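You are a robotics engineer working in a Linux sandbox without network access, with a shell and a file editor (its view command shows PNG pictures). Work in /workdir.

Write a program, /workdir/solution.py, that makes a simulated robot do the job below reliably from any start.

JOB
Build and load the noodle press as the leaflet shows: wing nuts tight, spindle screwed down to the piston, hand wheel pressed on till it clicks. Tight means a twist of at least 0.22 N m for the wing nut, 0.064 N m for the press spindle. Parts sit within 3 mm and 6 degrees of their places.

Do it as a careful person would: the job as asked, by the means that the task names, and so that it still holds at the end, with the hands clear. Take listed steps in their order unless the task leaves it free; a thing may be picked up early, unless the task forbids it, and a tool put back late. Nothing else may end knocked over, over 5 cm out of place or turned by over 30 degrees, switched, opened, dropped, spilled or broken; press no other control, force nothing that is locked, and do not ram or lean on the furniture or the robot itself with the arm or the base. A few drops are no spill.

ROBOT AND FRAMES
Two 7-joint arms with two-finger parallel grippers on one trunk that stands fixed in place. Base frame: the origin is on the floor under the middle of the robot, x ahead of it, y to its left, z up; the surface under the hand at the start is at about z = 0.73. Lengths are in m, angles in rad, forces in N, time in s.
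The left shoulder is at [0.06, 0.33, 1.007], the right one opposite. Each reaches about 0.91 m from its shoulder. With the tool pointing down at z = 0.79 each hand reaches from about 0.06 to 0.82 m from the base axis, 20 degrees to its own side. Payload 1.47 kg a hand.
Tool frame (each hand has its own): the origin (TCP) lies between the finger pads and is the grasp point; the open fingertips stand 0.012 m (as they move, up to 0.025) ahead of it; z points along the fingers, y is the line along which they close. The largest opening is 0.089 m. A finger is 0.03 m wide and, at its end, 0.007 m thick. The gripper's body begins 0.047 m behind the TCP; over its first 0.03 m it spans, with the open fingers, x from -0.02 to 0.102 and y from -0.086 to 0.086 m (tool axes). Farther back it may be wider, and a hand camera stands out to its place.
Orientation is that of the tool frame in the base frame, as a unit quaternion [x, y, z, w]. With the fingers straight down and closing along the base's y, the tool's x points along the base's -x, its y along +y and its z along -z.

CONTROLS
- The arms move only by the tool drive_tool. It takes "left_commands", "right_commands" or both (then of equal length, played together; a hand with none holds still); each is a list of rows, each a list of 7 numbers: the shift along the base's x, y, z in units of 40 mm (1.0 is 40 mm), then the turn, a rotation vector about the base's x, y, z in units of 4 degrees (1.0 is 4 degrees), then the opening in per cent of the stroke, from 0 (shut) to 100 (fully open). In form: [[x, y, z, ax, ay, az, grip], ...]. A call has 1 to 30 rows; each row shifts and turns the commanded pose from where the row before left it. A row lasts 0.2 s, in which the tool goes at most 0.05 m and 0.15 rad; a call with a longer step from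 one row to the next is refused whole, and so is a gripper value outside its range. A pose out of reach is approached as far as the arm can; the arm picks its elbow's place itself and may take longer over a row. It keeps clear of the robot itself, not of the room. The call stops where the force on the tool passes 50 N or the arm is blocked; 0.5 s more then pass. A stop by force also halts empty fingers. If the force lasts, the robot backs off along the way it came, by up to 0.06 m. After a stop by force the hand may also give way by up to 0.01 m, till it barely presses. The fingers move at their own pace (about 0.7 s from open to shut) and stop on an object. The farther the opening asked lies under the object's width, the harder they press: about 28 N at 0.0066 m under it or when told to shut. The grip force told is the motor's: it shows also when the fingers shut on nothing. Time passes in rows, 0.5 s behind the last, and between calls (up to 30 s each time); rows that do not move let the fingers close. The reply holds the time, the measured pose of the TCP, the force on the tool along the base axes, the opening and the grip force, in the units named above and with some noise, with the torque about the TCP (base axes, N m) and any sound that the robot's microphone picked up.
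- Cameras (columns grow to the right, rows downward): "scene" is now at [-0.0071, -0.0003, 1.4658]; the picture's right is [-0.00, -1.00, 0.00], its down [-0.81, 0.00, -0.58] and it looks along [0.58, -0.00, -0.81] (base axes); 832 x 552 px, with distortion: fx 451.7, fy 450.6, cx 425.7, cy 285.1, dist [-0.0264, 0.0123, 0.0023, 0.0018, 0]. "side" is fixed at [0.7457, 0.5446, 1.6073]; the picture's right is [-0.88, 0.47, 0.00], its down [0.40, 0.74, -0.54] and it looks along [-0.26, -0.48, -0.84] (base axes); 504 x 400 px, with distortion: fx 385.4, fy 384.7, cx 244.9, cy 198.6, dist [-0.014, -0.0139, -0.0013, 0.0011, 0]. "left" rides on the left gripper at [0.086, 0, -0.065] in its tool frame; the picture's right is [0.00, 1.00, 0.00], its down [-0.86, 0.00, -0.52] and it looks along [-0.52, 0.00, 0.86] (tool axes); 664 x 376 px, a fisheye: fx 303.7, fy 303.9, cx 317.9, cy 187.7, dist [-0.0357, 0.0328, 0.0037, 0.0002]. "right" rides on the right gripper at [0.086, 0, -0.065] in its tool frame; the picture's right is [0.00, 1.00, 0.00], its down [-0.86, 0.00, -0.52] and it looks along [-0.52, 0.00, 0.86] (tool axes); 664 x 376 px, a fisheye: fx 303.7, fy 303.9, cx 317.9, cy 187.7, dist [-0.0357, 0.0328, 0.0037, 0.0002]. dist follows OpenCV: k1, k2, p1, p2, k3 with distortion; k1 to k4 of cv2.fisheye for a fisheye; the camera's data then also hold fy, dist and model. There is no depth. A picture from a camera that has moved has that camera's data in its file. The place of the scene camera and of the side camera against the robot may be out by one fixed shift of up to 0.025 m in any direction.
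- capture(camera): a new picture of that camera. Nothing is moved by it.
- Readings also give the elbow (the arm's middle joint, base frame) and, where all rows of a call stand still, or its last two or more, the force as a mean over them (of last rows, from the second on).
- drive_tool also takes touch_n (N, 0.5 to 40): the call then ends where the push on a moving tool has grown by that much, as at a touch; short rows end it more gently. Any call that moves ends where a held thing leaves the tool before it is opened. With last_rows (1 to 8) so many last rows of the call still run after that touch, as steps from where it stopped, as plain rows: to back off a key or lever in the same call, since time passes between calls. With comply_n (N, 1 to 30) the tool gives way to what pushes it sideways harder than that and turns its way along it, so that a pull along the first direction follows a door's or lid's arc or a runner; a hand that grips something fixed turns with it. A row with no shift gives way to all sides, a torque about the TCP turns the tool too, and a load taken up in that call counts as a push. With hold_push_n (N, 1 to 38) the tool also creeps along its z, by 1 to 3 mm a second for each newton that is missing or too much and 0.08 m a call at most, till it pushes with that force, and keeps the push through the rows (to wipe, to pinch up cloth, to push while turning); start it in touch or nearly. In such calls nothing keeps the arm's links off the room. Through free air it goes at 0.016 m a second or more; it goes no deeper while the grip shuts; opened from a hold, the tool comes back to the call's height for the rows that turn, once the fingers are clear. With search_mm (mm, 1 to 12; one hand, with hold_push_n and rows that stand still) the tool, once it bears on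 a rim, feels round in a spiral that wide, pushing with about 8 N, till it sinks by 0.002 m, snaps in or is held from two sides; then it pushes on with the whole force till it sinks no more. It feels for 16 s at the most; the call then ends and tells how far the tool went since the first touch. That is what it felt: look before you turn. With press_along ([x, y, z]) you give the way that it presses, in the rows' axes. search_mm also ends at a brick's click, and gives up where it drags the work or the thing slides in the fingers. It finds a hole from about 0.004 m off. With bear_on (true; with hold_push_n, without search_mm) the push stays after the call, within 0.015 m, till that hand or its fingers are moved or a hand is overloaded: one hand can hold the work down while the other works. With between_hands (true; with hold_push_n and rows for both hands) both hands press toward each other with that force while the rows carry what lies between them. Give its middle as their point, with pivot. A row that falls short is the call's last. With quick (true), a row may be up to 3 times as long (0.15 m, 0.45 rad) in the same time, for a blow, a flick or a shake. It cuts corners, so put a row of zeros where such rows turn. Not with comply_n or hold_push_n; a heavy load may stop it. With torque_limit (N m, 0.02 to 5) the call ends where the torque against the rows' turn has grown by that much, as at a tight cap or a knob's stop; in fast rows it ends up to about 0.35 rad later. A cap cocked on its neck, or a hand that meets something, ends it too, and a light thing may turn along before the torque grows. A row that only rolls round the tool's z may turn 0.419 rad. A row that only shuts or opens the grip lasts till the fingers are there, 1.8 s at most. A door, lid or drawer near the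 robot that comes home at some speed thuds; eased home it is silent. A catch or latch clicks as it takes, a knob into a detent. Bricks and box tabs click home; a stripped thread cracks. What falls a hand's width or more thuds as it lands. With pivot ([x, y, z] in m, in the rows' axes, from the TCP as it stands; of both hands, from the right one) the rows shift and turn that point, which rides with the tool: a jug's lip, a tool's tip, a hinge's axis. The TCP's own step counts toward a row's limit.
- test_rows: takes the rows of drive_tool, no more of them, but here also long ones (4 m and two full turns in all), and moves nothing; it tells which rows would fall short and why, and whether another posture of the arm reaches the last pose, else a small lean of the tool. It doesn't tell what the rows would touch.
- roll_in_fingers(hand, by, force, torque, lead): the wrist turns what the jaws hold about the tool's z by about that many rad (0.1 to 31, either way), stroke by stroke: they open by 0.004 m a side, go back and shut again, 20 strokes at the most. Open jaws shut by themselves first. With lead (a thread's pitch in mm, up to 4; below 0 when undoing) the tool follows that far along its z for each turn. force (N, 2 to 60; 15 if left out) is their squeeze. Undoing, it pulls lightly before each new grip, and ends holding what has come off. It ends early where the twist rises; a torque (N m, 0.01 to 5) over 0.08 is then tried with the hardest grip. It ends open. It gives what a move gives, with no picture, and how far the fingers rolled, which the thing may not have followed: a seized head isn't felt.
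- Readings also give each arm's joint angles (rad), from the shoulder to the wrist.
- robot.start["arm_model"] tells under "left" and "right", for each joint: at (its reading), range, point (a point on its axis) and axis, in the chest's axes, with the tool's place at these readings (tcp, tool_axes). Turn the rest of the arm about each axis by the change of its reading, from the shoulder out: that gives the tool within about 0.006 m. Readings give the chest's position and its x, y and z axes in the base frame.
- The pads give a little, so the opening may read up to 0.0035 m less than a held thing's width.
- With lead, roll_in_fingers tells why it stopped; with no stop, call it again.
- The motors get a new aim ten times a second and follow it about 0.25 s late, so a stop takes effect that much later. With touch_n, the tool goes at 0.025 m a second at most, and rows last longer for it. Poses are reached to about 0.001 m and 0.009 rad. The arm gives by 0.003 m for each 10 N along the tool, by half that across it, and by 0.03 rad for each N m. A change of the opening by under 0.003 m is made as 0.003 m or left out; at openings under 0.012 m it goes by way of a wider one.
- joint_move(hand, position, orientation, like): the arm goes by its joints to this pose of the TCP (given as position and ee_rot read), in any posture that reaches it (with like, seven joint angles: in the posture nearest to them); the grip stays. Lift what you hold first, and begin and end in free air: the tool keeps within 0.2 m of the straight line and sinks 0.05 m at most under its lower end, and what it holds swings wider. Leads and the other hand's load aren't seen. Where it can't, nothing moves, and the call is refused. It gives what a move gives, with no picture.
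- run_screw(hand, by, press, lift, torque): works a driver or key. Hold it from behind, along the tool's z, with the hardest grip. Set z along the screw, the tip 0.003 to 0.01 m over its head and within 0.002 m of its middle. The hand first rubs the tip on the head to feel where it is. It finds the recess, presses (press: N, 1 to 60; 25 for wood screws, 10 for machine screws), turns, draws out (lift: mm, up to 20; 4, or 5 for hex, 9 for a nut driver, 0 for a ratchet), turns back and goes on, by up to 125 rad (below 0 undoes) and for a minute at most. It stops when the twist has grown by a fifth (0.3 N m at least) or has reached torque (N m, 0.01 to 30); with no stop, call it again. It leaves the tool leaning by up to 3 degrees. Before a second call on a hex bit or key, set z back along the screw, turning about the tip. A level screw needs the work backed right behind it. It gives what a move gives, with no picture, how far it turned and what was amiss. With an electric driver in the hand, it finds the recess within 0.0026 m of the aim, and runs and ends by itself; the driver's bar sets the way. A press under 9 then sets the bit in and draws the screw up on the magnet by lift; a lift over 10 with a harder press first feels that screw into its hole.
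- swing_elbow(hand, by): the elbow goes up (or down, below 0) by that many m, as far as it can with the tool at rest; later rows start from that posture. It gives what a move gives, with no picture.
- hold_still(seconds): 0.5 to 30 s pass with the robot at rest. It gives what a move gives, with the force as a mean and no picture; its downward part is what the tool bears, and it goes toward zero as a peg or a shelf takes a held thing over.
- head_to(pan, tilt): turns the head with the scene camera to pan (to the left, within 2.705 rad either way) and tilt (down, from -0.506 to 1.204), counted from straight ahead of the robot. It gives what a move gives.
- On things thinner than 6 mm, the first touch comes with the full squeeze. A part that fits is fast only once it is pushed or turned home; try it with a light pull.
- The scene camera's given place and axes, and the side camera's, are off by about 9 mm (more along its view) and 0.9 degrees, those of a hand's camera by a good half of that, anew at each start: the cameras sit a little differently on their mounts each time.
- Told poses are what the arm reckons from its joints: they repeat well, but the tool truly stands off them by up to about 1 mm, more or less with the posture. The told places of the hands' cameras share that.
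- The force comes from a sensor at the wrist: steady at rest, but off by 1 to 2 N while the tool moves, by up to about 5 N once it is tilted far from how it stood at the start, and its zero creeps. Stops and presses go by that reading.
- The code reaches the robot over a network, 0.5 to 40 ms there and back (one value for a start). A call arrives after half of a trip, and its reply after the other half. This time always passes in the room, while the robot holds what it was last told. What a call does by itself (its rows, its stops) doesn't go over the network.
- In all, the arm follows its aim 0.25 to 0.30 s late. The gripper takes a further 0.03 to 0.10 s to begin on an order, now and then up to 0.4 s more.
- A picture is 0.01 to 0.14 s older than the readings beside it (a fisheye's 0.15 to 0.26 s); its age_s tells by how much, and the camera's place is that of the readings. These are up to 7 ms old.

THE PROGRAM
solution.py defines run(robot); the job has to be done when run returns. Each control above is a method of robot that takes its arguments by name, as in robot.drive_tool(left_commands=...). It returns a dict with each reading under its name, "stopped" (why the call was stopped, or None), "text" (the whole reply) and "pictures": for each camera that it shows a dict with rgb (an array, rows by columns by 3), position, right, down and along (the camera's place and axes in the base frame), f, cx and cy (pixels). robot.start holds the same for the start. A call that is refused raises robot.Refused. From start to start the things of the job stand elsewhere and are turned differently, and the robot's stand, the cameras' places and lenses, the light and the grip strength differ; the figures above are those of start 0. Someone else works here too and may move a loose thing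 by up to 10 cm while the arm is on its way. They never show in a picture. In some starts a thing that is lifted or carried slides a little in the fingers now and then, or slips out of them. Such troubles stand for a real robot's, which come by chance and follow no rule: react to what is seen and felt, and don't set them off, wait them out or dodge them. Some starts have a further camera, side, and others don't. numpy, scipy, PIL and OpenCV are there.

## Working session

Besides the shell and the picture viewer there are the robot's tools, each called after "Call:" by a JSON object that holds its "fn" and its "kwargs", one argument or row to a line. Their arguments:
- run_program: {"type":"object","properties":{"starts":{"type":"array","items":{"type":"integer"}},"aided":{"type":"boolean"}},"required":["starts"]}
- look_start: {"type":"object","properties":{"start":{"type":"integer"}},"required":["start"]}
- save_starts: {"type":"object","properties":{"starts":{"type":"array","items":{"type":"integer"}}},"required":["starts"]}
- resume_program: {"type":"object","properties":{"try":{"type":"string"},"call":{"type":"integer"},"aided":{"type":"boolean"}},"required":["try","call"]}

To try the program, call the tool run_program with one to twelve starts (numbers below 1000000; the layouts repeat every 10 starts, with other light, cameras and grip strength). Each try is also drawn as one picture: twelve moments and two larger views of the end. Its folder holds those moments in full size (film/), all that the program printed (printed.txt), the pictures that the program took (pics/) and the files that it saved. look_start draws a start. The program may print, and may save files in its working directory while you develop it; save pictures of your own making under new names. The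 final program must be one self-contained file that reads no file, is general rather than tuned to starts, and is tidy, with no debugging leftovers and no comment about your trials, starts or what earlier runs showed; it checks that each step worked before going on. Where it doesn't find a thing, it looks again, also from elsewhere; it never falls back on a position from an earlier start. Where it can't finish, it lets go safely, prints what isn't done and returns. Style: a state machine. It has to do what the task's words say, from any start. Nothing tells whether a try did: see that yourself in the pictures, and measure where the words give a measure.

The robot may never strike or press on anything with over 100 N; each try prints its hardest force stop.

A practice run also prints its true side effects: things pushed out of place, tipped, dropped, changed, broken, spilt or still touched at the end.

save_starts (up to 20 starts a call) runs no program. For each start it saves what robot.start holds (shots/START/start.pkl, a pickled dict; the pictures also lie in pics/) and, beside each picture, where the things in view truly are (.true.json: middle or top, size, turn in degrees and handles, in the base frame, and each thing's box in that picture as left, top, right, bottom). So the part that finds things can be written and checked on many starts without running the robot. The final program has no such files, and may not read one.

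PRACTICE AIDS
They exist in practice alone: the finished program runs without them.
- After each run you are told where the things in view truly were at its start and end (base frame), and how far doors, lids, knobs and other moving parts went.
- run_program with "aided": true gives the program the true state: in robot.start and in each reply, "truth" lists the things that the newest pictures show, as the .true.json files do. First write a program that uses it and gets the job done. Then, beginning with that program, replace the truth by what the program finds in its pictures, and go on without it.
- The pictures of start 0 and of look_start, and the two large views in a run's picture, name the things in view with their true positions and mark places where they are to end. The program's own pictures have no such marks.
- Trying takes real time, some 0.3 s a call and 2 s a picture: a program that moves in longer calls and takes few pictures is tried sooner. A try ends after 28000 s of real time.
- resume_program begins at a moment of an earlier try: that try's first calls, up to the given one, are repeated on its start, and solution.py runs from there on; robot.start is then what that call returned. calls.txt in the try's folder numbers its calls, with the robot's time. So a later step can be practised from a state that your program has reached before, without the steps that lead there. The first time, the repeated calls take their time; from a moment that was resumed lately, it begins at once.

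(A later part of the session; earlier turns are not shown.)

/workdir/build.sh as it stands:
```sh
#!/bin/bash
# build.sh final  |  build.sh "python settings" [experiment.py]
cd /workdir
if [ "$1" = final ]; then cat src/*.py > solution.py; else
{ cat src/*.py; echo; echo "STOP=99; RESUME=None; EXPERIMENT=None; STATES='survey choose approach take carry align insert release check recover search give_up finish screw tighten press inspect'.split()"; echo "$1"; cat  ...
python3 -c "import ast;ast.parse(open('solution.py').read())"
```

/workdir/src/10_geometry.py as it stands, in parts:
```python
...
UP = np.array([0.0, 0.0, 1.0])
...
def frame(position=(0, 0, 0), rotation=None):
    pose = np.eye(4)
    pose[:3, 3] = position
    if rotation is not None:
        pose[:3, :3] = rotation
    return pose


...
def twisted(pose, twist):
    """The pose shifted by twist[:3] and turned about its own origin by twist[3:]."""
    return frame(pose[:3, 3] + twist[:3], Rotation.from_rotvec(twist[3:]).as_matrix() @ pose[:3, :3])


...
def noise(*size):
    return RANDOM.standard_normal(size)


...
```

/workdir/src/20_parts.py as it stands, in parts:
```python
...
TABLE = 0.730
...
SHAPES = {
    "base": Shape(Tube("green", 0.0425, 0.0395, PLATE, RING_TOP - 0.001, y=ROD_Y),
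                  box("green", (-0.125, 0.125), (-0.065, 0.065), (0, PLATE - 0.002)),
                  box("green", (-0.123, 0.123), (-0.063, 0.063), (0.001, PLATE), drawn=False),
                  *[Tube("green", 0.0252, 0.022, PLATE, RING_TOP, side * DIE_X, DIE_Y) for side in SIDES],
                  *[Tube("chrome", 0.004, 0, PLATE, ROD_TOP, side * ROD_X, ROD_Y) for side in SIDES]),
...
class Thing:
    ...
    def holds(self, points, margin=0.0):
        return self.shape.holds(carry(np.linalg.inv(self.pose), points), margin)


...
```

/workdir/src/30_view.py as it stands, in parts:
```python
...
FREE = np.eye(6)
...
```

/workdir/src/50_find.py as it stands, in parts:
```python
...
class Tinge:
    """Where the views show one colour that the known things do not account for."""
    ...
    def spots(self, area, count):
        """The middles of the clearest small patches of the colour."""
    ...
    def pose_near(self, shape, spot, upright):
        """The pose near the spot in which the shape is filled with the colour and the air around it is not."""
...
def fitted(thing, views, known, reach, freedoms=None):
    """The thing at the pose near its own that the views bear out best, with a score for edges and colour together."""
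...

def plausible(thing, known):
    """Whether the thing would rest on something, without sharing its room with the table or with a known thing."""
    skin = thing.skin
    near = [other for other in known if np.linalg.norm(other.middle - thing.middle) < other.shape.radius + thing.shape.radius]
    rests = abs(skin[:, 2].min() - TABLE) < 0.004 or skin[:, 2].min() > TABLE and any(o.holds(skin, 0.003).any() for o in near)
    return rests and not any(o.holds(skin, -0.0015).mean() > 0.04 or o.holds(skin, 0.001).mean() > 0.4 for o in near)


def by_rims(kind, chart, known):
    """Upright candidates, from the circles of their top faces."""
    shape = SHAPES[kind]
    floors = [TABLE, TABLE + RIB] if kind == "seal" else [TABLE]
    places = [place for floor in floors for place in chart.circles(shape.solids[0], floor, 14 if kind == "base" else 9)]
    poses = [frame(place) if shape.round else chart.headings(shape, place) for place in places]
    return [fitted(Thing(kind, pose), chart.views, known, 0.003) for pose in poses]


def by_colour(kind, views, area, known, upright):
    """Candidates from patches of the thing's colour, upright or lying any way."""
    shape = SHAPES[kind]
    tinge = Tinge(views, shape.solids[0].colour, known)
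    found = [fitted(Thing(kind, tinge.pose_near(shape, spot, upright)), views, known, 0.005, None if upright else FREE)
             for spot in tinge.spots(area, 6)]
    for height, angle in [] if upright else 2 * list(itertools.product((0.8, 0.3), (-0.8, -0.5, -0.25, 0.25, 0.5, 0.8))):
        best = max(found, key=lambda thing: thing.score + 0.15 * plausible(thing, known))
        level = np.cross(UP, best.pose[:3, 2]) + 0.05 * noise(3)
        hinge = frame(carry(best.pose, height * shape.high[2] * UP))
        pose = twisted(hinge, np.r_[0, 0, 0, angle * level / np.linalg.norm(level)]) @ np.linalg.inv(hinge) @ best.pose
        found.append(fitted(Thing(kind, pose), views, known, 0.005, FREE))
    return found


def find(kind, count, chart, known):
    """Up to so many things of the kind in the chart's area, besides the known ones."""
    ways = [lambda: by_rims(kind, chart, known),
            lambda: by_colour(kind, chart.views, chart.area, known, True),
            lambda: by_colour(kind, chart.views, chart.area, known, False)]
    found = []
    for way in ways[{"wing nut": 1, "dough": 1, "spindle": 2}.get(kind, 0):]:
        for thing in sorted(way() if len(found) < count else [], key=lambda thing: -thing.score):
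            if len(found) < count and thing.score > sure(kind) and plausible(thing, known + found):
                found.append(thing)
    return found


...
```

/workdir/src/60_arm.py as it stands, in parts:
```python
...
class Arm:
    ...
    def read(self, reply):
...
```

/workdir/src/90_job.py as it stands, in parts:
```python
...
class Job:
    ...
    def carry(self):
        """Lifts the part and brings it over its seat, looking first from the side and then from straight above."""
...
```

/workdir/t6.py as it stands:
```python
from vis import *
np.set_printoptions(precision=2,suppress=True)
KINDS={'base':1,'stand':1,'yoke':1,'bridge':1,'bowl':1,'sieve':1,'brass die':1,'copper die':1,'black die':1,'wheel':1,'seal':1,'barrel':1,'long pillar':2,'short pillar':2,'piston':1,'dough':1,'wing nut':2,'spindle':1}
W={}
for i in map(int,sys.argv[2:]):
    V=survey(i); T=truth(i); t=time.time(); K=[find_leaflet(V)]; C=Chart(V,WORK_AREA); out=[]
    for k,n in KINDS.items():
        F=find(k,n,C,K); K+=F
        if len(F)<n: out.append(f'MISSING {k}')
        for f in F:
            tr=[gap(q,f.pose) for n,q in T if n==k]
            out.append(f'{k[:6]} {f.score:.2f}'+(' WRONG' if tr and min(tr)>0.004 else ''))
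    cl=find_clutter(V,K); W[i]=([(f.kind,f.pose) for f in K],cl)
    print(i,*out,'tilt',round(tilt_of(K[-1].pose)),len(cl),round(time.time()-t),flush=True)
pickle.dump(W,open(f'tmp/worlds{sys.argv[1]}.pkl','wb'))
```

View /workdir/tmp/a.png

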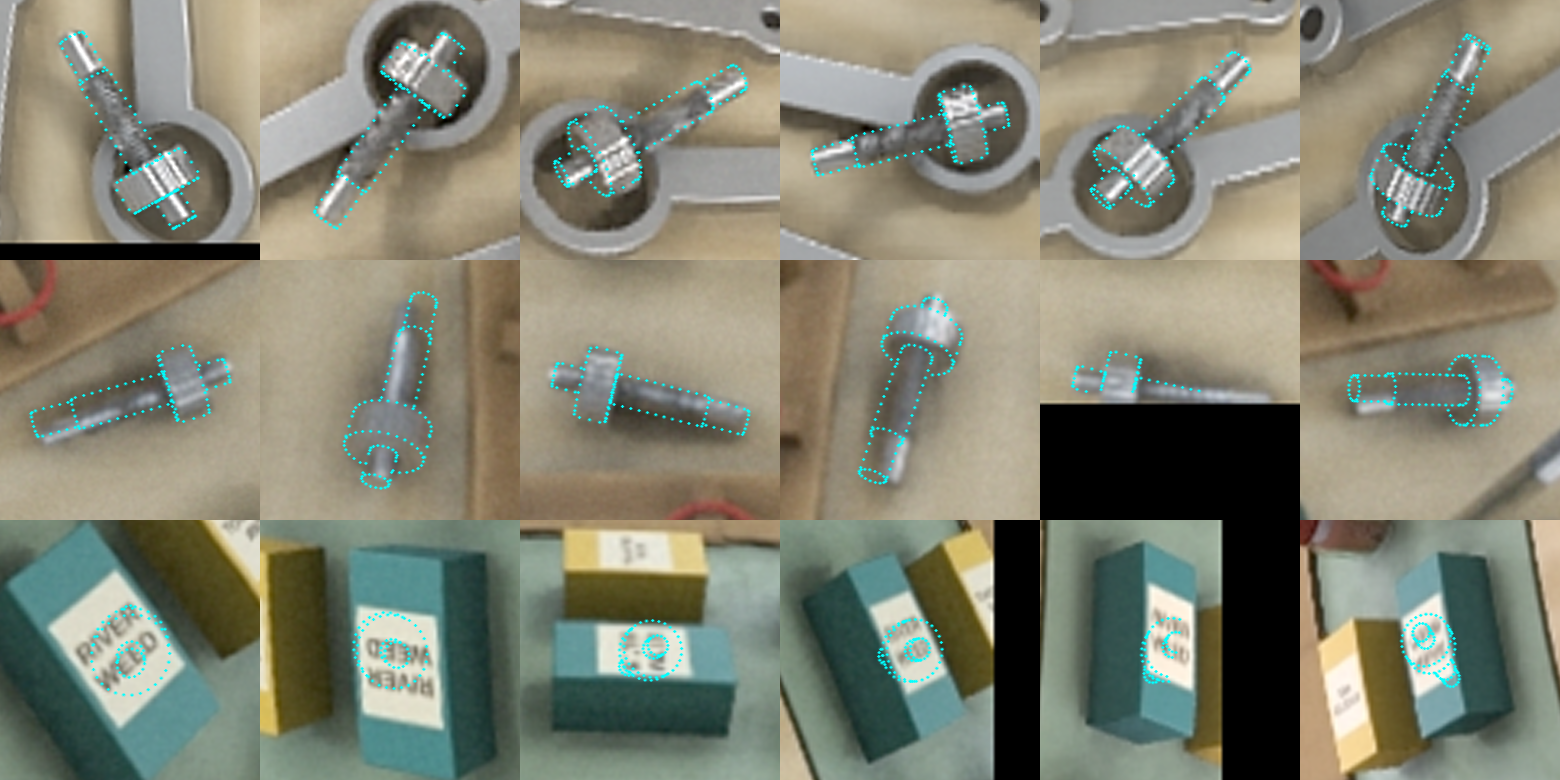

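```bash
cd /workdir && export OMP_NUM_THREADS=1 OPENBLAS_NUM_THREADS=1 && python3 - <<'E'
s=open('src/50_find.py').read()
a=s.index('def plausible'); b=s.index('def by_rims')
s=s[:a]+'''def plausible(thing, known):
    """Whether the thing would rest steadily, without sharing its room with the table or with a known thing."""
    skin = thing.skin
    near = [other for other in known if np.linalg.norm(other.middle - thing.middle) < other.shape.radius + thing.shape.radius]
    borne = np.any([skin[:, 2] < TABLE + 0.0035] + [other.holds(skin, 0.0035) for other in near], 0)
    if not borne.any() or skin[:, 2].min() < TABLE - 0.004:
        return False
    steady = cv2.pointPolygonTest(cv2.convexHull(np.float32(skin[borne, :2])), skin[:, :2].mean(0), True) > -0.005
    return steady and not any(o.holds(skin, -0.0015).mean() > 0.04 or o.holds(skin, 0.001).mean() > 0.4 for o in near)


'''+s[b:]
a=s.index('def by_colour'); b=s.index('def find(')
s=s[:a]+'''def tipped(thing, views, known):
    """The best of the poses that are found by tipping a lying thing about either of its ends."""
    for height, angle in 2 * list(itertools.product((0.8, 0.3), (-0.7, -0.4, -0.15, 0.15, 0.4, 0.7))):
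        level = np.cross(UP, thing.pose[:3, 2]) + 0.05 * noise(3)
        hinge = frame(carry(thing.pose, height * thing.shape.high[2] * UP))
        pose = twisted(hinge, np.r_[0, 0, 0, angle * level / np.linalg.norm(level)]) @ np.linalg.inv(hinge) @ thing.pose
        other = fitted(replace(thing, pose=pose), views, known, 0.005, FREE)
        thing = max(thing, other, key=lambda thing: thing.score + 0.1 * plausible(thing, known))
    return thing


def by_colour(kind, views, area, known, upright):
    """Candidates from patches of the thing's colour, upright or lying any way."""
    shape = SHAPES[kind]
    tinge = Tinge(views, shape.solids[0].colour, known)
    found = [fitted(Thing(kind, tinge.pose_near(shape, spot, upright)), views, known, 0.005, None if upright else FREE)
             for spot in tinge.spots(area, 6)]
    return found if upright else [tipped(thing, views, known) for thing in sorted(found, key=lambda thing: -thing.score)[:3]]


'''+s[b:]
open('src/50_find.py','w').write(s)
E
(python3 t6.py A 0 1 2 3 4 > tmp/A.txt &) ; python3 t6.py B 5 6 7 8 9; sleep 15; cat tmp/A.txt
```

```text
5 base 0.61 stand 0.57 yoke 0.63 bridge 0.63 bowl 0.69 sieve 0.55 brass  0.65 copper 0.69 black  0.66 wheel 0.61 seal 0.58 barrel 0.62 long p 0.80 long p 0.76 short  0.74 short  0.71 piston 0.73 dough 0.53 wing n 0.47 wing n 0.44 spindl 0.38 tilt 81 9602 22
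6 base 0.54 stand 0.50 yoke 0.57 bridge 0.57 bowl 0.66 sieve 0.54 brass  0.61 copper 0.61 black  0.62 wheel 0.61 seal 0.56 barrel 0.57 long p 0.72 long p 0.67 short  0.73 short  0.69 piston 0.68 dough 0.53 wing n 0.46 wing n 0.44 spindl 0.39 tilt 102 10789 23
7 base 0.56 stand 0.58 yoke 0.63 bridge 0.64 bowl 0.73 sieve 0.55 brass  0.68 copper 0.68 black  0.70 wheel 0.66 seal 0.62 barrel 0.58 long p 0.78 long p 0.77 short  0.78 short  0.74 piston 0.70 dough 0.56 wing n 0.53 wing n 0.52 spindl 0.38 tilt 81 9617 26
8 base 0.59 stand 0.55 yoke 0.64 bridge 0.65 bowl 0.67 sieve 0.57 brass  0.60 copper 0.68 black  0.64 wheel 0.58 seal 0.58 barrel 0.57 long p 0.78 long p 0.75 short  0.77 short  0.76 piston 0.73 dough 0.49 wing n 0.49 wing n 0.46 spindl 0.42 tilt 81 9806 27
9 base 0.51 stand 0.52 yoke 0.56 bridge 0.55 bowl 0.66 sieve 0.53 brass  0.62 copper 0.60 black  0.60 wheel 0.59 seal 0.57 barrel 0.53 long p 0.78 long p 0.65 short  0.75 short  0.71 piston 0.65 dough 0.49 wing n 0.50 wing n 0.50 spindl 0.42 tilt 80 9701 29
0 base 0.58 stand 0.57 yoke 0.63 bridge 0.64 bowl 0.68 sieve 0.58 brass  0.64 copper 0.64 black  0.63 wheel 0.64 seal 0.58 barrel 0.60 long p 0.81 long p 0.80 short  0.75 short  0.71 piston 0.68 dough 0.51 wing n 0.52 wing n 0.45 spindl 0.39 tilt 81 10582 23
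1 base 0.56 stand 0.51 yoke 0.57 bridge 0.56 bowl 0.73 sieve 0.60 brass  0.63 copper 0.65 black  0.67 wheel 0.61 seal 0.62 barrel 0.66 long p 0.78 long p 0.71 short  0.73 short  0.71 piston 0.74 dough 0.53 wing n 0.52 wing n 0.50 spindl 0.34 tilt 98 10495 25
2 base 0.54 stand 0.51 yoke 0.65 bridge 0.59 bowl 0.62 sieve 0.48 brass  0.61 copper 0.59 black  0.58 wheel 0.55 seal 0.55 barrel 0.55 long p 0.74 long p 0.73 short  0.74 short  0.73 piston 0.69 dough 0.55 wing n 0.44 wing n 0.41 spindl 0.29 tilt 83 10082 27
3 base 0.60 stand 0.58 yoke 0.65 bridge 0.65 bowl 0.68 sieve 0.59 brass  0.69 copper 0.67 black  0.63 wheel 0.59 seal 0.60 barrel 0.58 long p 0.73 long p 0.72 short  0.74 short  0.70 piston 0.72 dough 0.60 wing n 0.51 wing n 0.48 spindl 0.46 tilt 101 9983 28
4 base 0.59 stand 0.52 yoke 0.62 bridge 0.64 bowl 0.69 sieve 0.60 brass  0.63 copper 0.62 black  0.60 wheel 0.60 seal 0.56 barrel 0.60 long p 0.78 long p 0.77 short  0.73 short  0.73 piston 0.73 dough 0.53 wing n 0.46 wing n 0.45 spindl 0.34 tilt 80 11459 30
```

```bash
cd /workdir && ./build.sh "STOP=99" && free -m
```

```text
               total        used        free      shared  buff/cache   available
Mem:            3984         347        3394          13         463        3637
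Swap:              0           0           0
```

Call:
{"fn": "run_program", "kwargs": {
  "starts": [0,1,2,3,4,5,6,7,8,9]
}}

```text
start 0: the program ran to its end; ended at 1538 s after 709 calls; force stops 0; side effects: none; picture: runs/011_start0/film.png
truly, at the start (base frame, m): noodle press base middle [0.456, 0.031, 0.818], turned 1.0 degrees; noodle bowl middle [0.58, 0.177, 0.744], turned -83.0 degrees; bamboo sieve middle [0.555, 0.314, 0.749], turned -61.0 degrees; short pillar middle [0.665, 0.088, 0.755], turned -99.0 degrees; long pillar middle [0.428, 0.248, 0.765], turned -55.0 degrees; short pillar middle [0.765, 0.251, 0.755], turned 142.0 degrees; long pillar middle [0.374, 0.172, 0.765], turned 70.0 degrees; ring yoke middle [0.69, -0.053, 0.736], turned -90.0 degrees; press bridge middle [0.768, -0.02, 0.74], turned -90.0 degrees; brass die middle [0.414, -0.338, 0.742], turned 101.0 degrees; copper die middle [0.55, -0.33, 0.742], turned 149.0 degrees; black die middle [0.597, -0.16, 0.742], turned 90.0 degrees; red seal middle [0.717, -0.232, 0.756], turned -87.0 degrees; brass barrel middle [0.637, 0.324, 0.755], turned 178.0 degrees; rice dough middle [0.904, 0.259, 0.754], turned -66.0 degrees; wooden piston middle [0.728, 0.381, 0.742], turned 96.0 degrees
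truly, at the end (base frame, m): noodle press base middle [0.456, 0.031, 0.818], turned 1.0 degrees; noodle bowl middle [0.457, 0.044, 0.758], turned -68.0 degrees; bamboo sieve middle [0.457, 0.044, 0.767], turned -90.0 degrees; short pillar middle [0.361, 0.042, 0.769], turned 172.0 degrees; long pillar middle [0.551, 0.045, 0.841], turned -62.0 degrees; short pillar middle [0.552, 0.045, 0.769], turned 109.0 degrees; long pillar middle [0.361, 0.043, 0.841], turned 20.0 degrees; ring yoke middle [0.457, 0.043, 0.8], turned 1.0 degrees; press bridge middle [0.423, 0.087, 0.786], turned 56.0 degrees; brass die middle [0.457, 0.043, 0.806], turned 147.0 degrees; copper die middle [0.368, -0.002, 0.756], turned -151.0 degrees; black die middle [0.545, 0.0, 0.756], turned 121.0 degrees; red seal middle [0.717, -0.231, 0.756], turned -86.0 degrees; brass barrel middle [0.46, 0.036, 0.834], turned 150.0 degrees; rice dough middle [0.458, 0.04, 0.825], turned -124.0 degrees; wooden piston middle [0.464, 0.026, 0.858], turned 157.0 degrees
wing nut: no grasp reaches the part
wing nut: no grasp reaches the part
wing nut: no grasp reaches the part
wing nut: no grasp reaches the part
wing nut: no grasp reaches the part
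wing nut: no grasp reaches the part
Not done: wing nut, spindle, wheel
done 16 t 1537.5 cpu 136 MB 271

start 1: the program ran to its end; ended at 1024 s after 461 calls; force stops 0; side effects: none; picture: runs/011_start1/film.png
truly, at the start (base frame, m): noodle press base middle [0.568, -0.02, 0.818], turned -90.0 degrees; noodle bowl middle [0.55, 0.2, 0.744], turned -111.0 degrees; bamboo sieve middle [0.313, 0.135, 0.749], turned -74.0 degrees; short pillar middle [0.393, 0.23, 0.755], turned -13.0 degrees; long pillar middle [0.783, 0.345, 0.765], turned 30.0 degrees; short pillar middle [0.447, 0.07, 0.755], turned 80.0 degrees; long pillar middle [0.725, 0.325, 0.765], turned -58.0 degrees; ring yoke middle [0.691, -0.045, 0.736], turned 98.0 degrees; press bridge middle [0.768, -0.02, 0.74], turned -90.0 degrees; brass die middle [0.425, -0.048, 0.742], turned -71.0 degrees; copper die middle [0.585, -0.307, 0.742], turned -142.0 degrees; black die middle [0.415, -0.155, 0.742], turned -141.0 degrees; red seal middle [0.713, -0.258, 0.756], turned -75.0 degrees; brass barrel middle [0.694, 0.459, 0.755], turned -30.0 degrees; rice dough middle [0.696, 0.115, 0.754], turned 16.0 degrees; wooden piston middle [0.55, 0.334, 0.742], turned 165.0 degrees
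truly, at the end (base frame, m): noodle press base middle [0.568, -0.02, 0.818], turned -90.0 degrees; noodle bowl middle [0.582, -0.019, 0.758], turned -21.0 degrees; bamboo sieve middle [0.583, -0.019, 0.767], turned -105.0 degrees; short pillar middle [0.581, -0.114, 0.769], turned -102.0 degrees; long pillar middle [0.783, 0.345, 0.765], turned 30.0 degrees; short pillar middle [0.581, 0.076, 0.769], turned 60.0 degrees; long pillar middle [0.725, 0.325, 0.765], turned -58.0 degrees; ring yoke middle [0.691, -0.045, 0.736], turned 98.0 degrees; press bridge middle [0.768, -0.02, 0.74], turned -90.0 degrees; brass die middle [0.425, -0.048, 0.742], turned -71.0 degrees; copper die middle [0.536, 0.068, 0.756], turned -176.0 degrees; black die middle [0.536, -0.108, 0.756], turned -50.0 degrees; red seal middle [0.713, -0.258, 0.756], turned -75.0 degrees; brass barrel middle [0.694, 0.459, 0.755], turned -30.0 degrees; rice dough middle [0.696, 0.115, 0.754], turned 16.0 degrees; wooden piston middle [0.55, 0.334, 0.742], turned 165.0 degrees
copper die: stopped in row 7 (right hand): the held thing left the tool; the commanded pose is now the measured one
sieve: the part does not go into its seat
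yoke: no grasp reaches the part
yoke: no grasp reaches the part
yoke: no grasp reaches the part
yoke: no grasp reaches the part
yoke: no grasp reaches the part
yoke: no grasp reaches the part
Not done: yoke, brass die, seal, barrel, dough, piston, long pillar, long pillar, bridge, wing nut, wing nut, spindle, wheel
done 6 t 1024.1 cpu 122 MB 263

start 2: the program ran to its end; ended at 543 s after 268 calls; force stops 0; side effects: none; picture: runs/011_start2/film.png
truly, at the start (base frame, m): noodle press base middle [0.56, -0.063, 0.818], turned -88.0 degrees; noodle bowl middle [0.33, 0.102, 0.744], turned -74.0 degrees; bamboo sieve middle [0.44, 0.366, 0.749], turned -87.0 degrees; short pillar middle [0.584, 0.129, 0.755], turned -59.0 degrees; long pillar middle [0.578, 0.208, 0.765], turned -27.0 degrees; short pillar middle [0.866, 0.302, 0.755], turned 169.0 degrees; long pillar middle [0.489, 0.255, 0.765], turned -165.0 degrees; ring yoke middle [0.689, -0.014, 0.736], turned -88.0 degrees; press bridge middle [0.761, 0.036, 0.74], turned -93.0 degrees; brass die middle [0.413, -0.098, 0.742], turned -148.0 degrees; copper die middle [0.485, -0.362, 0.742], turned -24.0 degrees; black die middle [0.564, -0.278, 0.742], turned 16.0 degrees; red seal middle [0.721, -0.245, 0.756], turned -90.0 degrees; brass barrel middle [0.585, 0.325, 0.755], turned -7.0 degrees; rice dough middle [0.627, 0.385, 0.754], turned 40.0 degrees; wooden piston middle [0.737, 0.341, 0.742], turned -125.0 degrees
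truly, at the end (base frame, m): noodle press base middle [0.56, -0.063, 0.818], turned -88.0 degrees; noodle bowl middle [0.575, -0.063, 0.758], turned -177.0 degrees; bamboo sieve middle [0.574, -0.062, 0.767], turned -130.0 degrees; short pillar middle [0.569, 0.033, 0.769], turned 39.0 degrees; long pillar middle [0.578, 0.208, 0.765], turned -27.0 degrees; short pillar middle [0.576, -0.157, 0.769], turned 161.0 degrees; long pillar middle [0.489, 0.255, 0.765], turned -165.0 degrees; ring yoke middle [0.573, -0.062, 0.8], turned 92.0 degrees; press bridge middle [0.761, 0.036, 0.74], turned -93.0 degrees; brass die middle [0.572, -0.061, 0.806], turned -146.0 degrees; copper die middle [0.525, 0.024, 0.756], turned 38.0 degrees; black die middle [0.531, -0.152, 0.756], turned 47.0 degrees; red seal middle [0.721, -0.245, 0.756], turned -90.0 degrees; brass barrel middle [0.572, -0.06, 0.831], turned -64.0 degrees; rice dough middle [0.627, 0.385, 0.754], turned 40.0 degrees; wooden piston middle [0.737, 0.341, 0.742], turned -125.0 degrees
barrel: the arm fell short
barrel: the arm fell short
barrel: the arm fell short
barrel: the arm fell short
barrel: the arm fell short
barrel: the arm fell short
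Not done: barrel, dough, piston, long pillar, long pillar, bridge, wing nut, wing nut, spindle, wheel
done 9 t 543.5 cpu 59 MB 257

start 3: the program ran to its end; ended at 851 s after 374 calls; force stops 0; side effects: none; picture: runs/011_start3/film.png
truly, at the start (base frame, m): noodle press base middle [0.461, 0.093, 0.818], turned 10.0 degrees; noodle bowl middle [0.414, 0.28, 0.744], turned 59.0 degrees; bamboo sieve middle [0.536, 0.267, 0.749], turned -99.0 degrees; short pillar middle [0.744, 0.477, 0.755], turned 32.0 degrees; long pillar middle [0.83, 0.326, 0.765], turned 124.0 degrees; short pillar middle [0.599, 0.312, 0.755], turned 179.0 degrees; long pillar middle [0.78, 0.364, 0.765], turned -146.0 degrees; ring yoke middle [0.7, -0.008, 0.736], turned -90.0 degrees; press bridge middle [0.768, 0.03, 0.74], turned -90.0 degrees; brass die middle [0.59, -0.067, 0.742], turned 89.0 degrees; copper die middle [0.294, -0.195, 0.742], turned -22.0 degrees; black die middle [0.501, -0.066, 0.742], turned 150.0 degrees; red seal middle [0.718, -0.22, 0.756], turned -87.0 degrees; brass barrel middle [0.651, 0.238, 0.755], turned 66.0 degrees; rice dough middle [0.568, 0.441, 0.754], turned 123.0 degrees; wooden piston middle [0.656, 0.338, 0.742], turned 168.0 degrees
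truly, at the end (base frame, m): noodle press base middle [0.461, 0.093, 0.818], turned 10.0 degrees; noodle bowl middle [0.459, 0.104, 0.759], turned 9.0 degrees; bamboo sieve middle [0.459, 0.103, 0.767], turned -119.0 degrees; short pillar middle [0.553, 0.123, 0.769], turned -50.0 degrees; long pillar middle [0.83, 0.326, 0.765], turned 124.0 degrees; short pillar middle [0.366, 0.089, 0.769], turned 86.0 degrees; long pillar middle [0.78, 0.364, 0.765], turned -146.0 degrees; ring yoke middle [0.7, -0.008, 0.736], turned -90.0 degrees; press bridge middle [0.768, 0.03, 0.74], turned -90.0 degrees; brass die middle [0.59, -0.067, 0.742], turned 89.0 degrees; copper die middle [0.38, 0.046, 0.756], turned 127.0 degrees; black die middle [0.554, 0.077, 0.756], turned -95.0 degrees; red seal middle [0.718, -0.22, 0.756], turned -87.0 degrees; brass barrel middle [0.651, 0.238, 0.755], turned 66.0 degrees; rice dough middle [0.568, 0.441, 0.754], turned 123.0 degrees; wooden piston middle [0.656, 0.338, 0.742], turned 168.0 degrees
yoke: no grasp reaches the part
yoke: no grasp reaches the part
yoke: no grasp reaches the part
yoke: no grasp reaches the part
yoke: no grasp reaches the part
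yoke: no grasp reaches the part
Not done: yoke, brass die, seal, barrel, dough, piston, long pillar, long pillar, bridge, wing nut, wing nut, spindle, wheel
done 6 t 850.7 cpu 93 MB 265

start 4: the program ran to its end; ended at 1376 s after 659 calls; force stops 0; side effects: none; picture: runs/011_start4/film.png
truly, at the start (base frame, m): noodle press base middle [0.463, -0.094, 0.818], turned 178.0 degrees; noodle bowl middle [0.393, 0.25, 0.744], turned 4.0 degrees; bamboo sieve middle [0.59, 0.108, 0.749], turned 97.0 degrees; short pillar middle [0.516, 0.051, 0.755], turned -52.0 degrees; long pillar middle [0.574, 0.331, 0.765], turned -109.0 degrees; short pillar middle [0.723, 0.434, 0.755], turned 152.0 degrees; long pillar middle [0.601, 0.197, 0.765], turned 33.0 degrees; ring yoke middle [0.684, -0.071, 0.736], turned -89.0 degrees; press bridge middle [0.768, -0.02, 0.74], turned -90.0 degrees; brass die middle [0.525, -0.265, 0.742], turned 3.0 degrees; copper die middle [0.384, -0.306, 0.742], turned 78.0 degrees; black die middle [0.466, -0.387, 0.742], turned -120.0 degrees; red seal middle [0.721, -0.245, 0.756], turned -90.0 degrees; brass barrel middle [0.374, 0.104, 0.755], turned -31.0 degrees; rice dough middle [0.83, 0.276, 0.754], turned -128.0 degrees; wooden piston middle [0.626, 0.339, 0.742], turned -13.0 degrees
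truly, at the end (base frame, m): noodle press base middle [0.463, -0.094, 0.818], turned 178.0 degrees; noodle bowl middle [0.463, -0.109, 0.758], turned 64.0 degrees; bamboo sieve middle [0.463, -0.109, 0.767], turned 95.0 degrees; short pillar middle [0.558, -0.109, 0.769], turned -100.0 degrees; long pillar middle [0.574, 0.331, 0.765], turned -109.0 degrees; short pillar middle [0.368, -0.104, 0.769], turned 72.0 degrees; long pillar middle [0.601, 0.197, 0.765], turned 33.0 degrees; ring yoke middle [0.463, -0.106, 0.8], turned -2.0 degrees; press bridge middle [0.768, -0.02, 0.74], turned -90.0 degrees; brass die middle [0.464, -0.106, 0.806], turned 18.0 degrees; copper die middle [0.553, -0.064, 0.756], turned -58.0 degrees; black die middle [0.376, -0.059, 0.756], turned 103.0 degrees; red seal middle [0.722, -0.245, 0.756], turned -90.0 degrees; brass barrel middle [0.464, -0.105, 0.831], turned -63.0 degrees; rice dough middle [0.83, 0.276, 0.754], turned -128.0 degrees; wooden piston middle [0.626, 0.339, 0.742], turned -13.0 degrees
copper die: stopped in row 6 (right hand): the held thing left the tool; the commanded pose is now the measured one
seal: the part does not go into its seat
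seal: the part does not go into its seat
seal: the part does not go into its seat
dough: the part is no longer where it was
dough: the part is no longer where it was
dough: the part is no longer where it was
dough: the part is no longer where it was
dough: the part is no longer where it was
dough: the part is no longer where it was
Not done: dough, piston, long pillar, long pillar, bridge, wing nut, wing nut, spindle, wheel
done 10 t 1376.2 cpu 147 MB 271

start 5: the program ran to its end; ended at 582 s after 277 calls; force stops 0; side effects: none; picture: runs/011_start5/film.png
truly, at the start (base frame, m): noodle press base middle [0.438, -0.114, 0.818], turned -6.0 degrees; noodle bowl middle [0.376, 0.27, 0.744], turned -34.0 degrees; bamboo sieve middle [0.516, 0.209, 0.749], turned -165.0 degrees; short pillar middle [0.557, -0.005, 0.755], turned -72.0 degrees; long pillar middle [0.647, 0.262, 0.765], turned 83.0 degrees; short pillar middle [0.573, 0.139, 0.755], turned 83.0 degrees; long pillar middle [0.619, 0.396, 0.765], turned 165.0 degrees; ring yoke middle [0.688, 0.019, 0.736], turned -90.0 degrees; press bridge middle [0.767, 0.022, 0.74], turned -91.0 degrees; brass die middle [0.531, -0.238, 0.742], turned -93.0 degrees; copper die middle [0.507, -0.314, 0.742], turned -90.0 degrees; black die middle [0.622, -0.178, 0.742], turned -10.0 degrees; red seal middle [0.806, -0.195, 0.756], turned -118.0 degrees; brass barrel middle [0.736, 0.462, 0.755], turned -92.0 degrees; rice dough middle [0.764, 0.221, 0.754], turned -92.0 degrees; wooden piston middle [0.569, 0.3, 0.742], turned -116.0 degrees
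truly, at the end (base frame, m): noodle press base middle [0.438, -0.114, 0.818], turned -6.0 degrees; noodle bowl middle [0.44, -0.1, 0.758], turned -53.0 degrees; bamboo sieve middle [0.438, -0.099, 0.767], turned 159.0 degrees; short pillar middle [0.346, -0.091, 0.769], turned -137.0 degrees; long pillar middle [0.647, 0.262, 0.765], turned 83.0 degrees; short pillar middle [0.534, -0.11, 0.769], turned 42.0 degrees; long pillar middle [0.619, 0.396, 0.765], turned 165.0 degrees; ring yoke middle [0.439, -0.101, 0.8], turned 174.0 degrees; press bridge middle [0.767, 0.022, 0.74], turned -91.0 degrees; brass die middle [0.438, -0.101, 0.806], turned -83.0 degrees; copper die middle [0.348, -0.138, 0.756], turned 96.0 degrees; black die middle [0.523, -0.155, 0.756], turned 14.0 degrees; red seal middle [0.806, -0.195, 0.756], turned -119.0 degrees; brass barrel middle [0.438, -0.101, 0.831], turned -173.0 degrees; rice dough middle [0.649, 0.123, 0.754], turned -99.0 degrees; wooden piston middle [0.569, 0.3, 0.742], turned -116.0 degrees
dough: the arm fell short
dough: the arm fell short
dough: the arm fell short
dough: the arm fell short
dough: the arm fell short
dough: the arm fell short
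Not done: dough, piston, long pillar, long pillar, bridge, wing nut, wing nut, spindle, wheel
done 10 t 581.5 cpu 68 MB 258

start 6: the program ran to its end; ended at 991 s after 443 calls; force stops 0; side effects: none; picture: runs/011_start6/film.png
truly, at the start (base frame, m): noodle press base middle [0.574, -0.014, 0.818], turned -89.0 degrees; noodle bowl middle [0.543, 0.194, 0.744], turned -99.0 degrees; bamboo sieve middle [0.533, 0.363, 0.749], turned 121.0 degrees; short pillar middle [0.415, 0.07, 0.755], turned -9.0 degrees; long pillar middle [0.805, 0.262, 0.765], turned -155.0 degrees; short pillar middle [0.659, 0.214, 0.755], turned 32.0 degrees; long pillar middle [0.361, 0.121, 0.765], turned 123.0 degrees; ring yoke middle [0.689, -0.029, 0.736], turned -90.0 degrees; press bridge middle [0.768, -0.02, 0.74], turned -90.0 degrees; brass die middle [0.437, -0.353, 0.742], turned 84.0 degrees; copper die middle [0.36, -0.264, 0.742], turned 33.0 degrees; black die middle [0.377, -0.159, 0.742], turned 123.0 degrees; red seal middle [0.732, -0.243, 0.756], turned -101.0 degrees; brass barrel middle [0.634, 0.31, 0.755], turned -114.0 degrees; rice dough middle [0.652, 0.152, 0.754], turned -96.0 degrees; wooden piston middle [0.746, 0.172, 0.742], turned -6.0 degrees
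truly, at the end (base frame, m): noodle press base middle [0.575, -0.014, 0.818], turned -89.0 degrees; noodle bowl middle [0.587, -0.013, 0.758], turned -10.0 degrees; bamboo sieve middle [0.588, -0.012, 0.767], turned 91.0 degrees; short pillar middle [0.589, -0.109, 0.769], turned -92.0 degrees; long pillar middle [0.59, -0.108, 0.841], turned 137.0 degrees; short pillar middle [0.587, 0.082, 0.769], turned 76.0 degrees; long pillar middle [0.588, 0.082, 0.841], turned 118.0 degrees; ring yoke middle [0.588, -0.013, 0.8], turned 91.0 degrees; press bridge middle [0.694, -0.037, 0.74], turned -90.0 degrees; brass die middle [0.588, -0.012, 0.806], turned 135.0 degrees; copper die middle [0.542, 0.074, 0.756], turned 79.0 degrees; black die middle [0.544, -0.102, 0.756], turned -147.0 degrees; red seal middle [0.732, -0.245, 0.756], turned -101.0 degrees; brass barrel middle [0.588, -0.012, 0.831], turned -147.0 degrees; rice dough middle [0.587, -0.012, 0.822], turned -126.0 degrees; wooden piston middle [0.588, -0.013, 0.858], turned -18.0 degrees
seal: the arm fell short
bridge: the part is no longer where it was
bridge: the arm fell short
bridge: the arm fell short
bridge: the arm fell short
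bridge: the arm fell short
bridge: the arm fell short
Not done: bridge, wing nut, wing nut, spindle, wheel
done 14 t 991.3 cpu 127 MB 268

start 7: the program ran to its end; ended at 688 s after 316 calls; force stops 0; side effects: np long1 is still touched; picture: runs/011_start7/film.png
truly, at the start (base frame, m): noodle press base middle [0.551, 0.048, 0.818], turned -85.0 degrees; noodle bowl middle [0.445, 0.281, 0.744], turned -176.0 degrees; bamboo sieve middle [0.581, 0.412, 0.749], turned 83.0 degrees; short pillar middle [0.677, 0.478, 0.755], turned -28.0 degrees; long pillar middle [0.413, 0.054, 0.765], turned 80.0 degrees; short pillar middle [0.802, 0.317, 0.755], turned -62.0 degrees; long pillar middle [0.511, 0.411, 0.765], turned -160.0 degrees; ring yoke middle [0.688, 0.058, 0.736], turned -91.0 degrees; press bridge middle [0.763, 0.032, 0.74], turned -91.0 degrees; brass die middle [0.518, -0.262, 0.742], turned 90.0 degrees; copper die middle [0.774, -0.369, 0.742], turned -96.0 degrees; black die middle [0.388, -0.11, 0.742], turned -53.0 degrees; red seal middle [0.726, -0.191, 0.756], turned -93.0 degrees; brass barrel middle [0.679, 0.268, 0.755], turned 56.0 degrees; rice dough middle [0.747, 0.267, 0.754], turned 78.0 degrees; wooden piston middle [0.739, 0.43, 0.742], turned 169.0 degrees
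truly, at the end (base frame, m): noodle press base middle [0.551, 0.048, 0.818], turned -85.0 degrees; noodle bowl middle [0.564, 0.049, 0.758], turned -82.0 degrees; bamboo sieve middle [0.566, 0.048, 0.767], turned 43.0 degrees; short pillar middle [0.571, -0.046, 0.769], turned -100.0 degrees; long pillar middle [0.556, 0.144, 0.841], turned 100.0 degrees; short pillar middle [0.556, 0.144, 0.769], turned -51.0 degrees; long pillar middle [0.563, -0.032, 0.999], turned 142.0 degrees; ring yoke middle [0.564, 0.049, 0.8], turned 95.0 degrees; press bridge middle [0.763, 0.032, 0.74], turned -91.0 degrees; brass die middle [0.563, 0.049, 0.806], turned 111.0 degrees; copper die middle [0.512, 0.133, 0.756], turned 29.0 degrees; black die middle [0.526, -0.043, 0.756], turned -138.0 degrees; red seal middle [0.726, -0.192, 0.756], turned -93.0 degrees; brass barrel middle [0.563, 0.049, 0.831], turned 31.0 degrees; rice dough middle [0.563, 0.047, 0.822], turned 53.0 degrees; wooden piston middle [0.563, 0.049, 0.858], turned 129.0 degrees
long pillar: the arm fell short
long pillar: the arm fell short
long pillar: the arm fell short
long pillar: the arm fell short
long pillar: the arm fell short
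long pillar: the arm fell short
Not done: long pillar, bridge, wing nut, wing nut, spindle, wheel
done 13 t 688.4 cpu 93 MB 258

start 8: the program ran to its end; ended at 702 s after 343 calls; force stops 0; side effects: np barrel is still touched; picture: runs/011_start8/film.png
truly, at the start (base frame, m): noodle press base middle [0.519, -0.115, 0.818], turned -90.0 degrees; noodle bowl middle [0.754, 0.315, 0.744], turned -147.0 degrees; bamboo sieve middle [0.607, 0.205, 0.749], turned -129.0 degrees; short pillar middle [0.396, 0.113, 0.755], turned 63.0 degrees; long pillar middle [0.422, -0.017, 0.765], turned -105.0 degrees; short pillar middle [0.73, 0.217, 0.755], turned 41.0 degrees; long pillar middle [0.461, 0.145, 0.765], turned -150.0 degrees; ring yoke middle [0.668, -0.066, 0.736], turned -96.0 degrees; press bridge middle [0.768, -0.12, 0.74], turned -90.0 degrees; brass die middle [0.381, -0.416, 0.742], turned -147.0 degrees; copper die middle [0.624, -0.37, 0.742], turned -111.0 degrees; black die middle [0.38, -0.284, 0.742], turned -61.0 degrees; red seal middle [0.721, -0.345, 0.756], turned -90.0 degrees; brass barrel middle [0.697, 0.141, 0.755], turned -159.0 degrees; rice dough middle [0.575, 0.117, 0.754], turned -26.0 degrees; wooden piston middle [0.333, 0.166, 0.742], turned 52.0 degrees
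truly, at the end (base frame, m): noodle press base middle [0.519, -0.115, 0.818], turned -90.0 degrees; noodle bowl middle [0.53, -0.115, 0.758], turned 136.0 degrees; bamboo sieve middle [0.532, -0.115, 0.767], turned -159.0 degrees; short pillar middle [0.531, -0.02, 0.769], turned -7.0 degrees; long pillar middle [0.422, -0.017, 0.765], turned -105.0 degrees; short pillar middle [0.533, -0.21, 0.769], turned 68.0 degrees; long pillar middle [0.461, 0.145, 0.765], turned -150.0 degrees; ring yoke middle [0.531, -0.115, 0.8], turned -90.0 degrees; press bridge middle [0.768, -0.12, 0.74], turned -90.0 degrees; brass die middle [0.531, -0.114, 0.806], turned 142.0 degrees; copper die middle [0.485, -0.027, 0.756], turned -140.0 degrees; black die middle [0.487, -0.204, 0.756], turned 44.0 degrees; red seal middle [0.72, -0.345, 0.756], turned -90.0 degrees; brass barrel middle [0.556, -0.037, 0.998], turned 179.0 degrees; rice dough middle [0.575, 0.117, 0.754], turned -26.0 degrees; wooden piston middle [0.333, 0.166, 0.742], turned 52.0 degrees
bowl: stopped in row 6 (left hand): the held thing left the tool; the commanded pose is now the measured one
bowl: the part does not go into its seat
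barrel: the arm fell short
barrel: the arm fell short
barrel: the arm fell short
barrel: the arm fell short
barrel: the arm fell short
barrel: the arm fell short
Not done: barrel, dough, piston, long pillar, long pillar, bridge, wing nut, wing nut, spindle, wheel
done 9 t 702.5 cpu 67 MB 258

start 9: the program ran to its end; ended at 1774 s after 836 calls; force stops 0; side effects: np nut1 is still touched; picture: runs/011_start9/film.png
truly, at the start (base frame, m): noodle press base middle [0.568, -0.02, 0.818], turned -90.0 degrees; noodle bowl middle [0.378, 0.286, 0.744], turned 107.0 degrees; bamboo sieve middle [0.779, 0.362, 0.749], turned -104.0 degrees; short pillar middle [0.479, 0.203, 0.755], turned -131.0 degrees; long pillar middle [0.509, 0.315, 0.765], turned 85.0 degrees; short pillar middle [0.609, 0.367, 0.755], turned -19.0 degrees; long pillar middle [0.584, 0.217, 0.765], turned 164.0 degrees; ring yoke middle [0.692, -0.029, 0.736], turned -93.0 degrees; press bridge middle [0.763, -0.023, 0.74], turned -88.0 degrees; brass die middle [0.469, -0.237, 0.742], turned -79.0 degrees; copper die middle [0.383, -0.208, 0.742], turned 80.0 degrees; black die middle [0.408, -0.326, 0.742], turned -164.0 degrees; red seal middle [0.732, -0.232, 0.756], turned -84.0 degrees; brass barrel middle [0.61, 0.283, 0.755], turned -163.0 degrees; rice dough middle [0.7, 0.122, 0.754], turned -136.0 degrees; wooden piston middle [0.4, 0.077, 0.742], turned 6.0 degrees
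truly, at the end (base frame, m): noodle press base middle [0.568, -0.02, 0.818], turned -90.0 degrees; noodle bowl middle [0.582, -0.019, 0.758], turned -120.0 degrees; bamboo sieve middle [0.583, -0.02, 0.767], turned -165.0 degrees; short pillar middle [0.581, 0.076, 0.769], turned -169.0 degrees; long pillar middle [0.581, -0.115, 0.841], turned -11.0 degrees; short pillar middle [0.581, -0.115, 0.769], turned 18.0 degrees; long pillar middle [0.581, 0.075, 0.841], turned 151.0 degrees; ring yoke middle [0.581, -0.02, 0.8], turned 90.0 degrees; press bridge middle [0.581, -0.019, 0.886], turned -90.0 degrees; brass die middle [0.581, -0.02, 0.806], turned -67.0 degrees; copper die middle [0.536, 0.069, 0.756], turned 125.0 degrees; black die middle [0.536, -0.108, 0.756], turned 135.0 degrees; red seal middle [0.732, -0.236, 0.756], turned -87.0 degrees; brass barrel middle [0.581, -0.02, 0.831], turned 136.0 degrees; rice dough middle [0.582, -0.021, 0.822], turned -157.0 degrees; wooden piston middle [0.581, -0.02, 0.858], turned 61.0 degrees
seal: the part does not go into its seat
seal: the arm fell short
seal: the part does not go into its seat
seal: the part does not go into its seat
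seal: the part does not go into its seat
wing nut: the arm fell short
wing nut: the arm fell short
wing nut: the arm fell short
wing nut: the arm fell short
wing nut: the arm fell short
wing nut: the arm fell short
Not done: wing nut, wing nut, spindle, wheel
done 15 t 1774.1 cpu 200 MB 271
```

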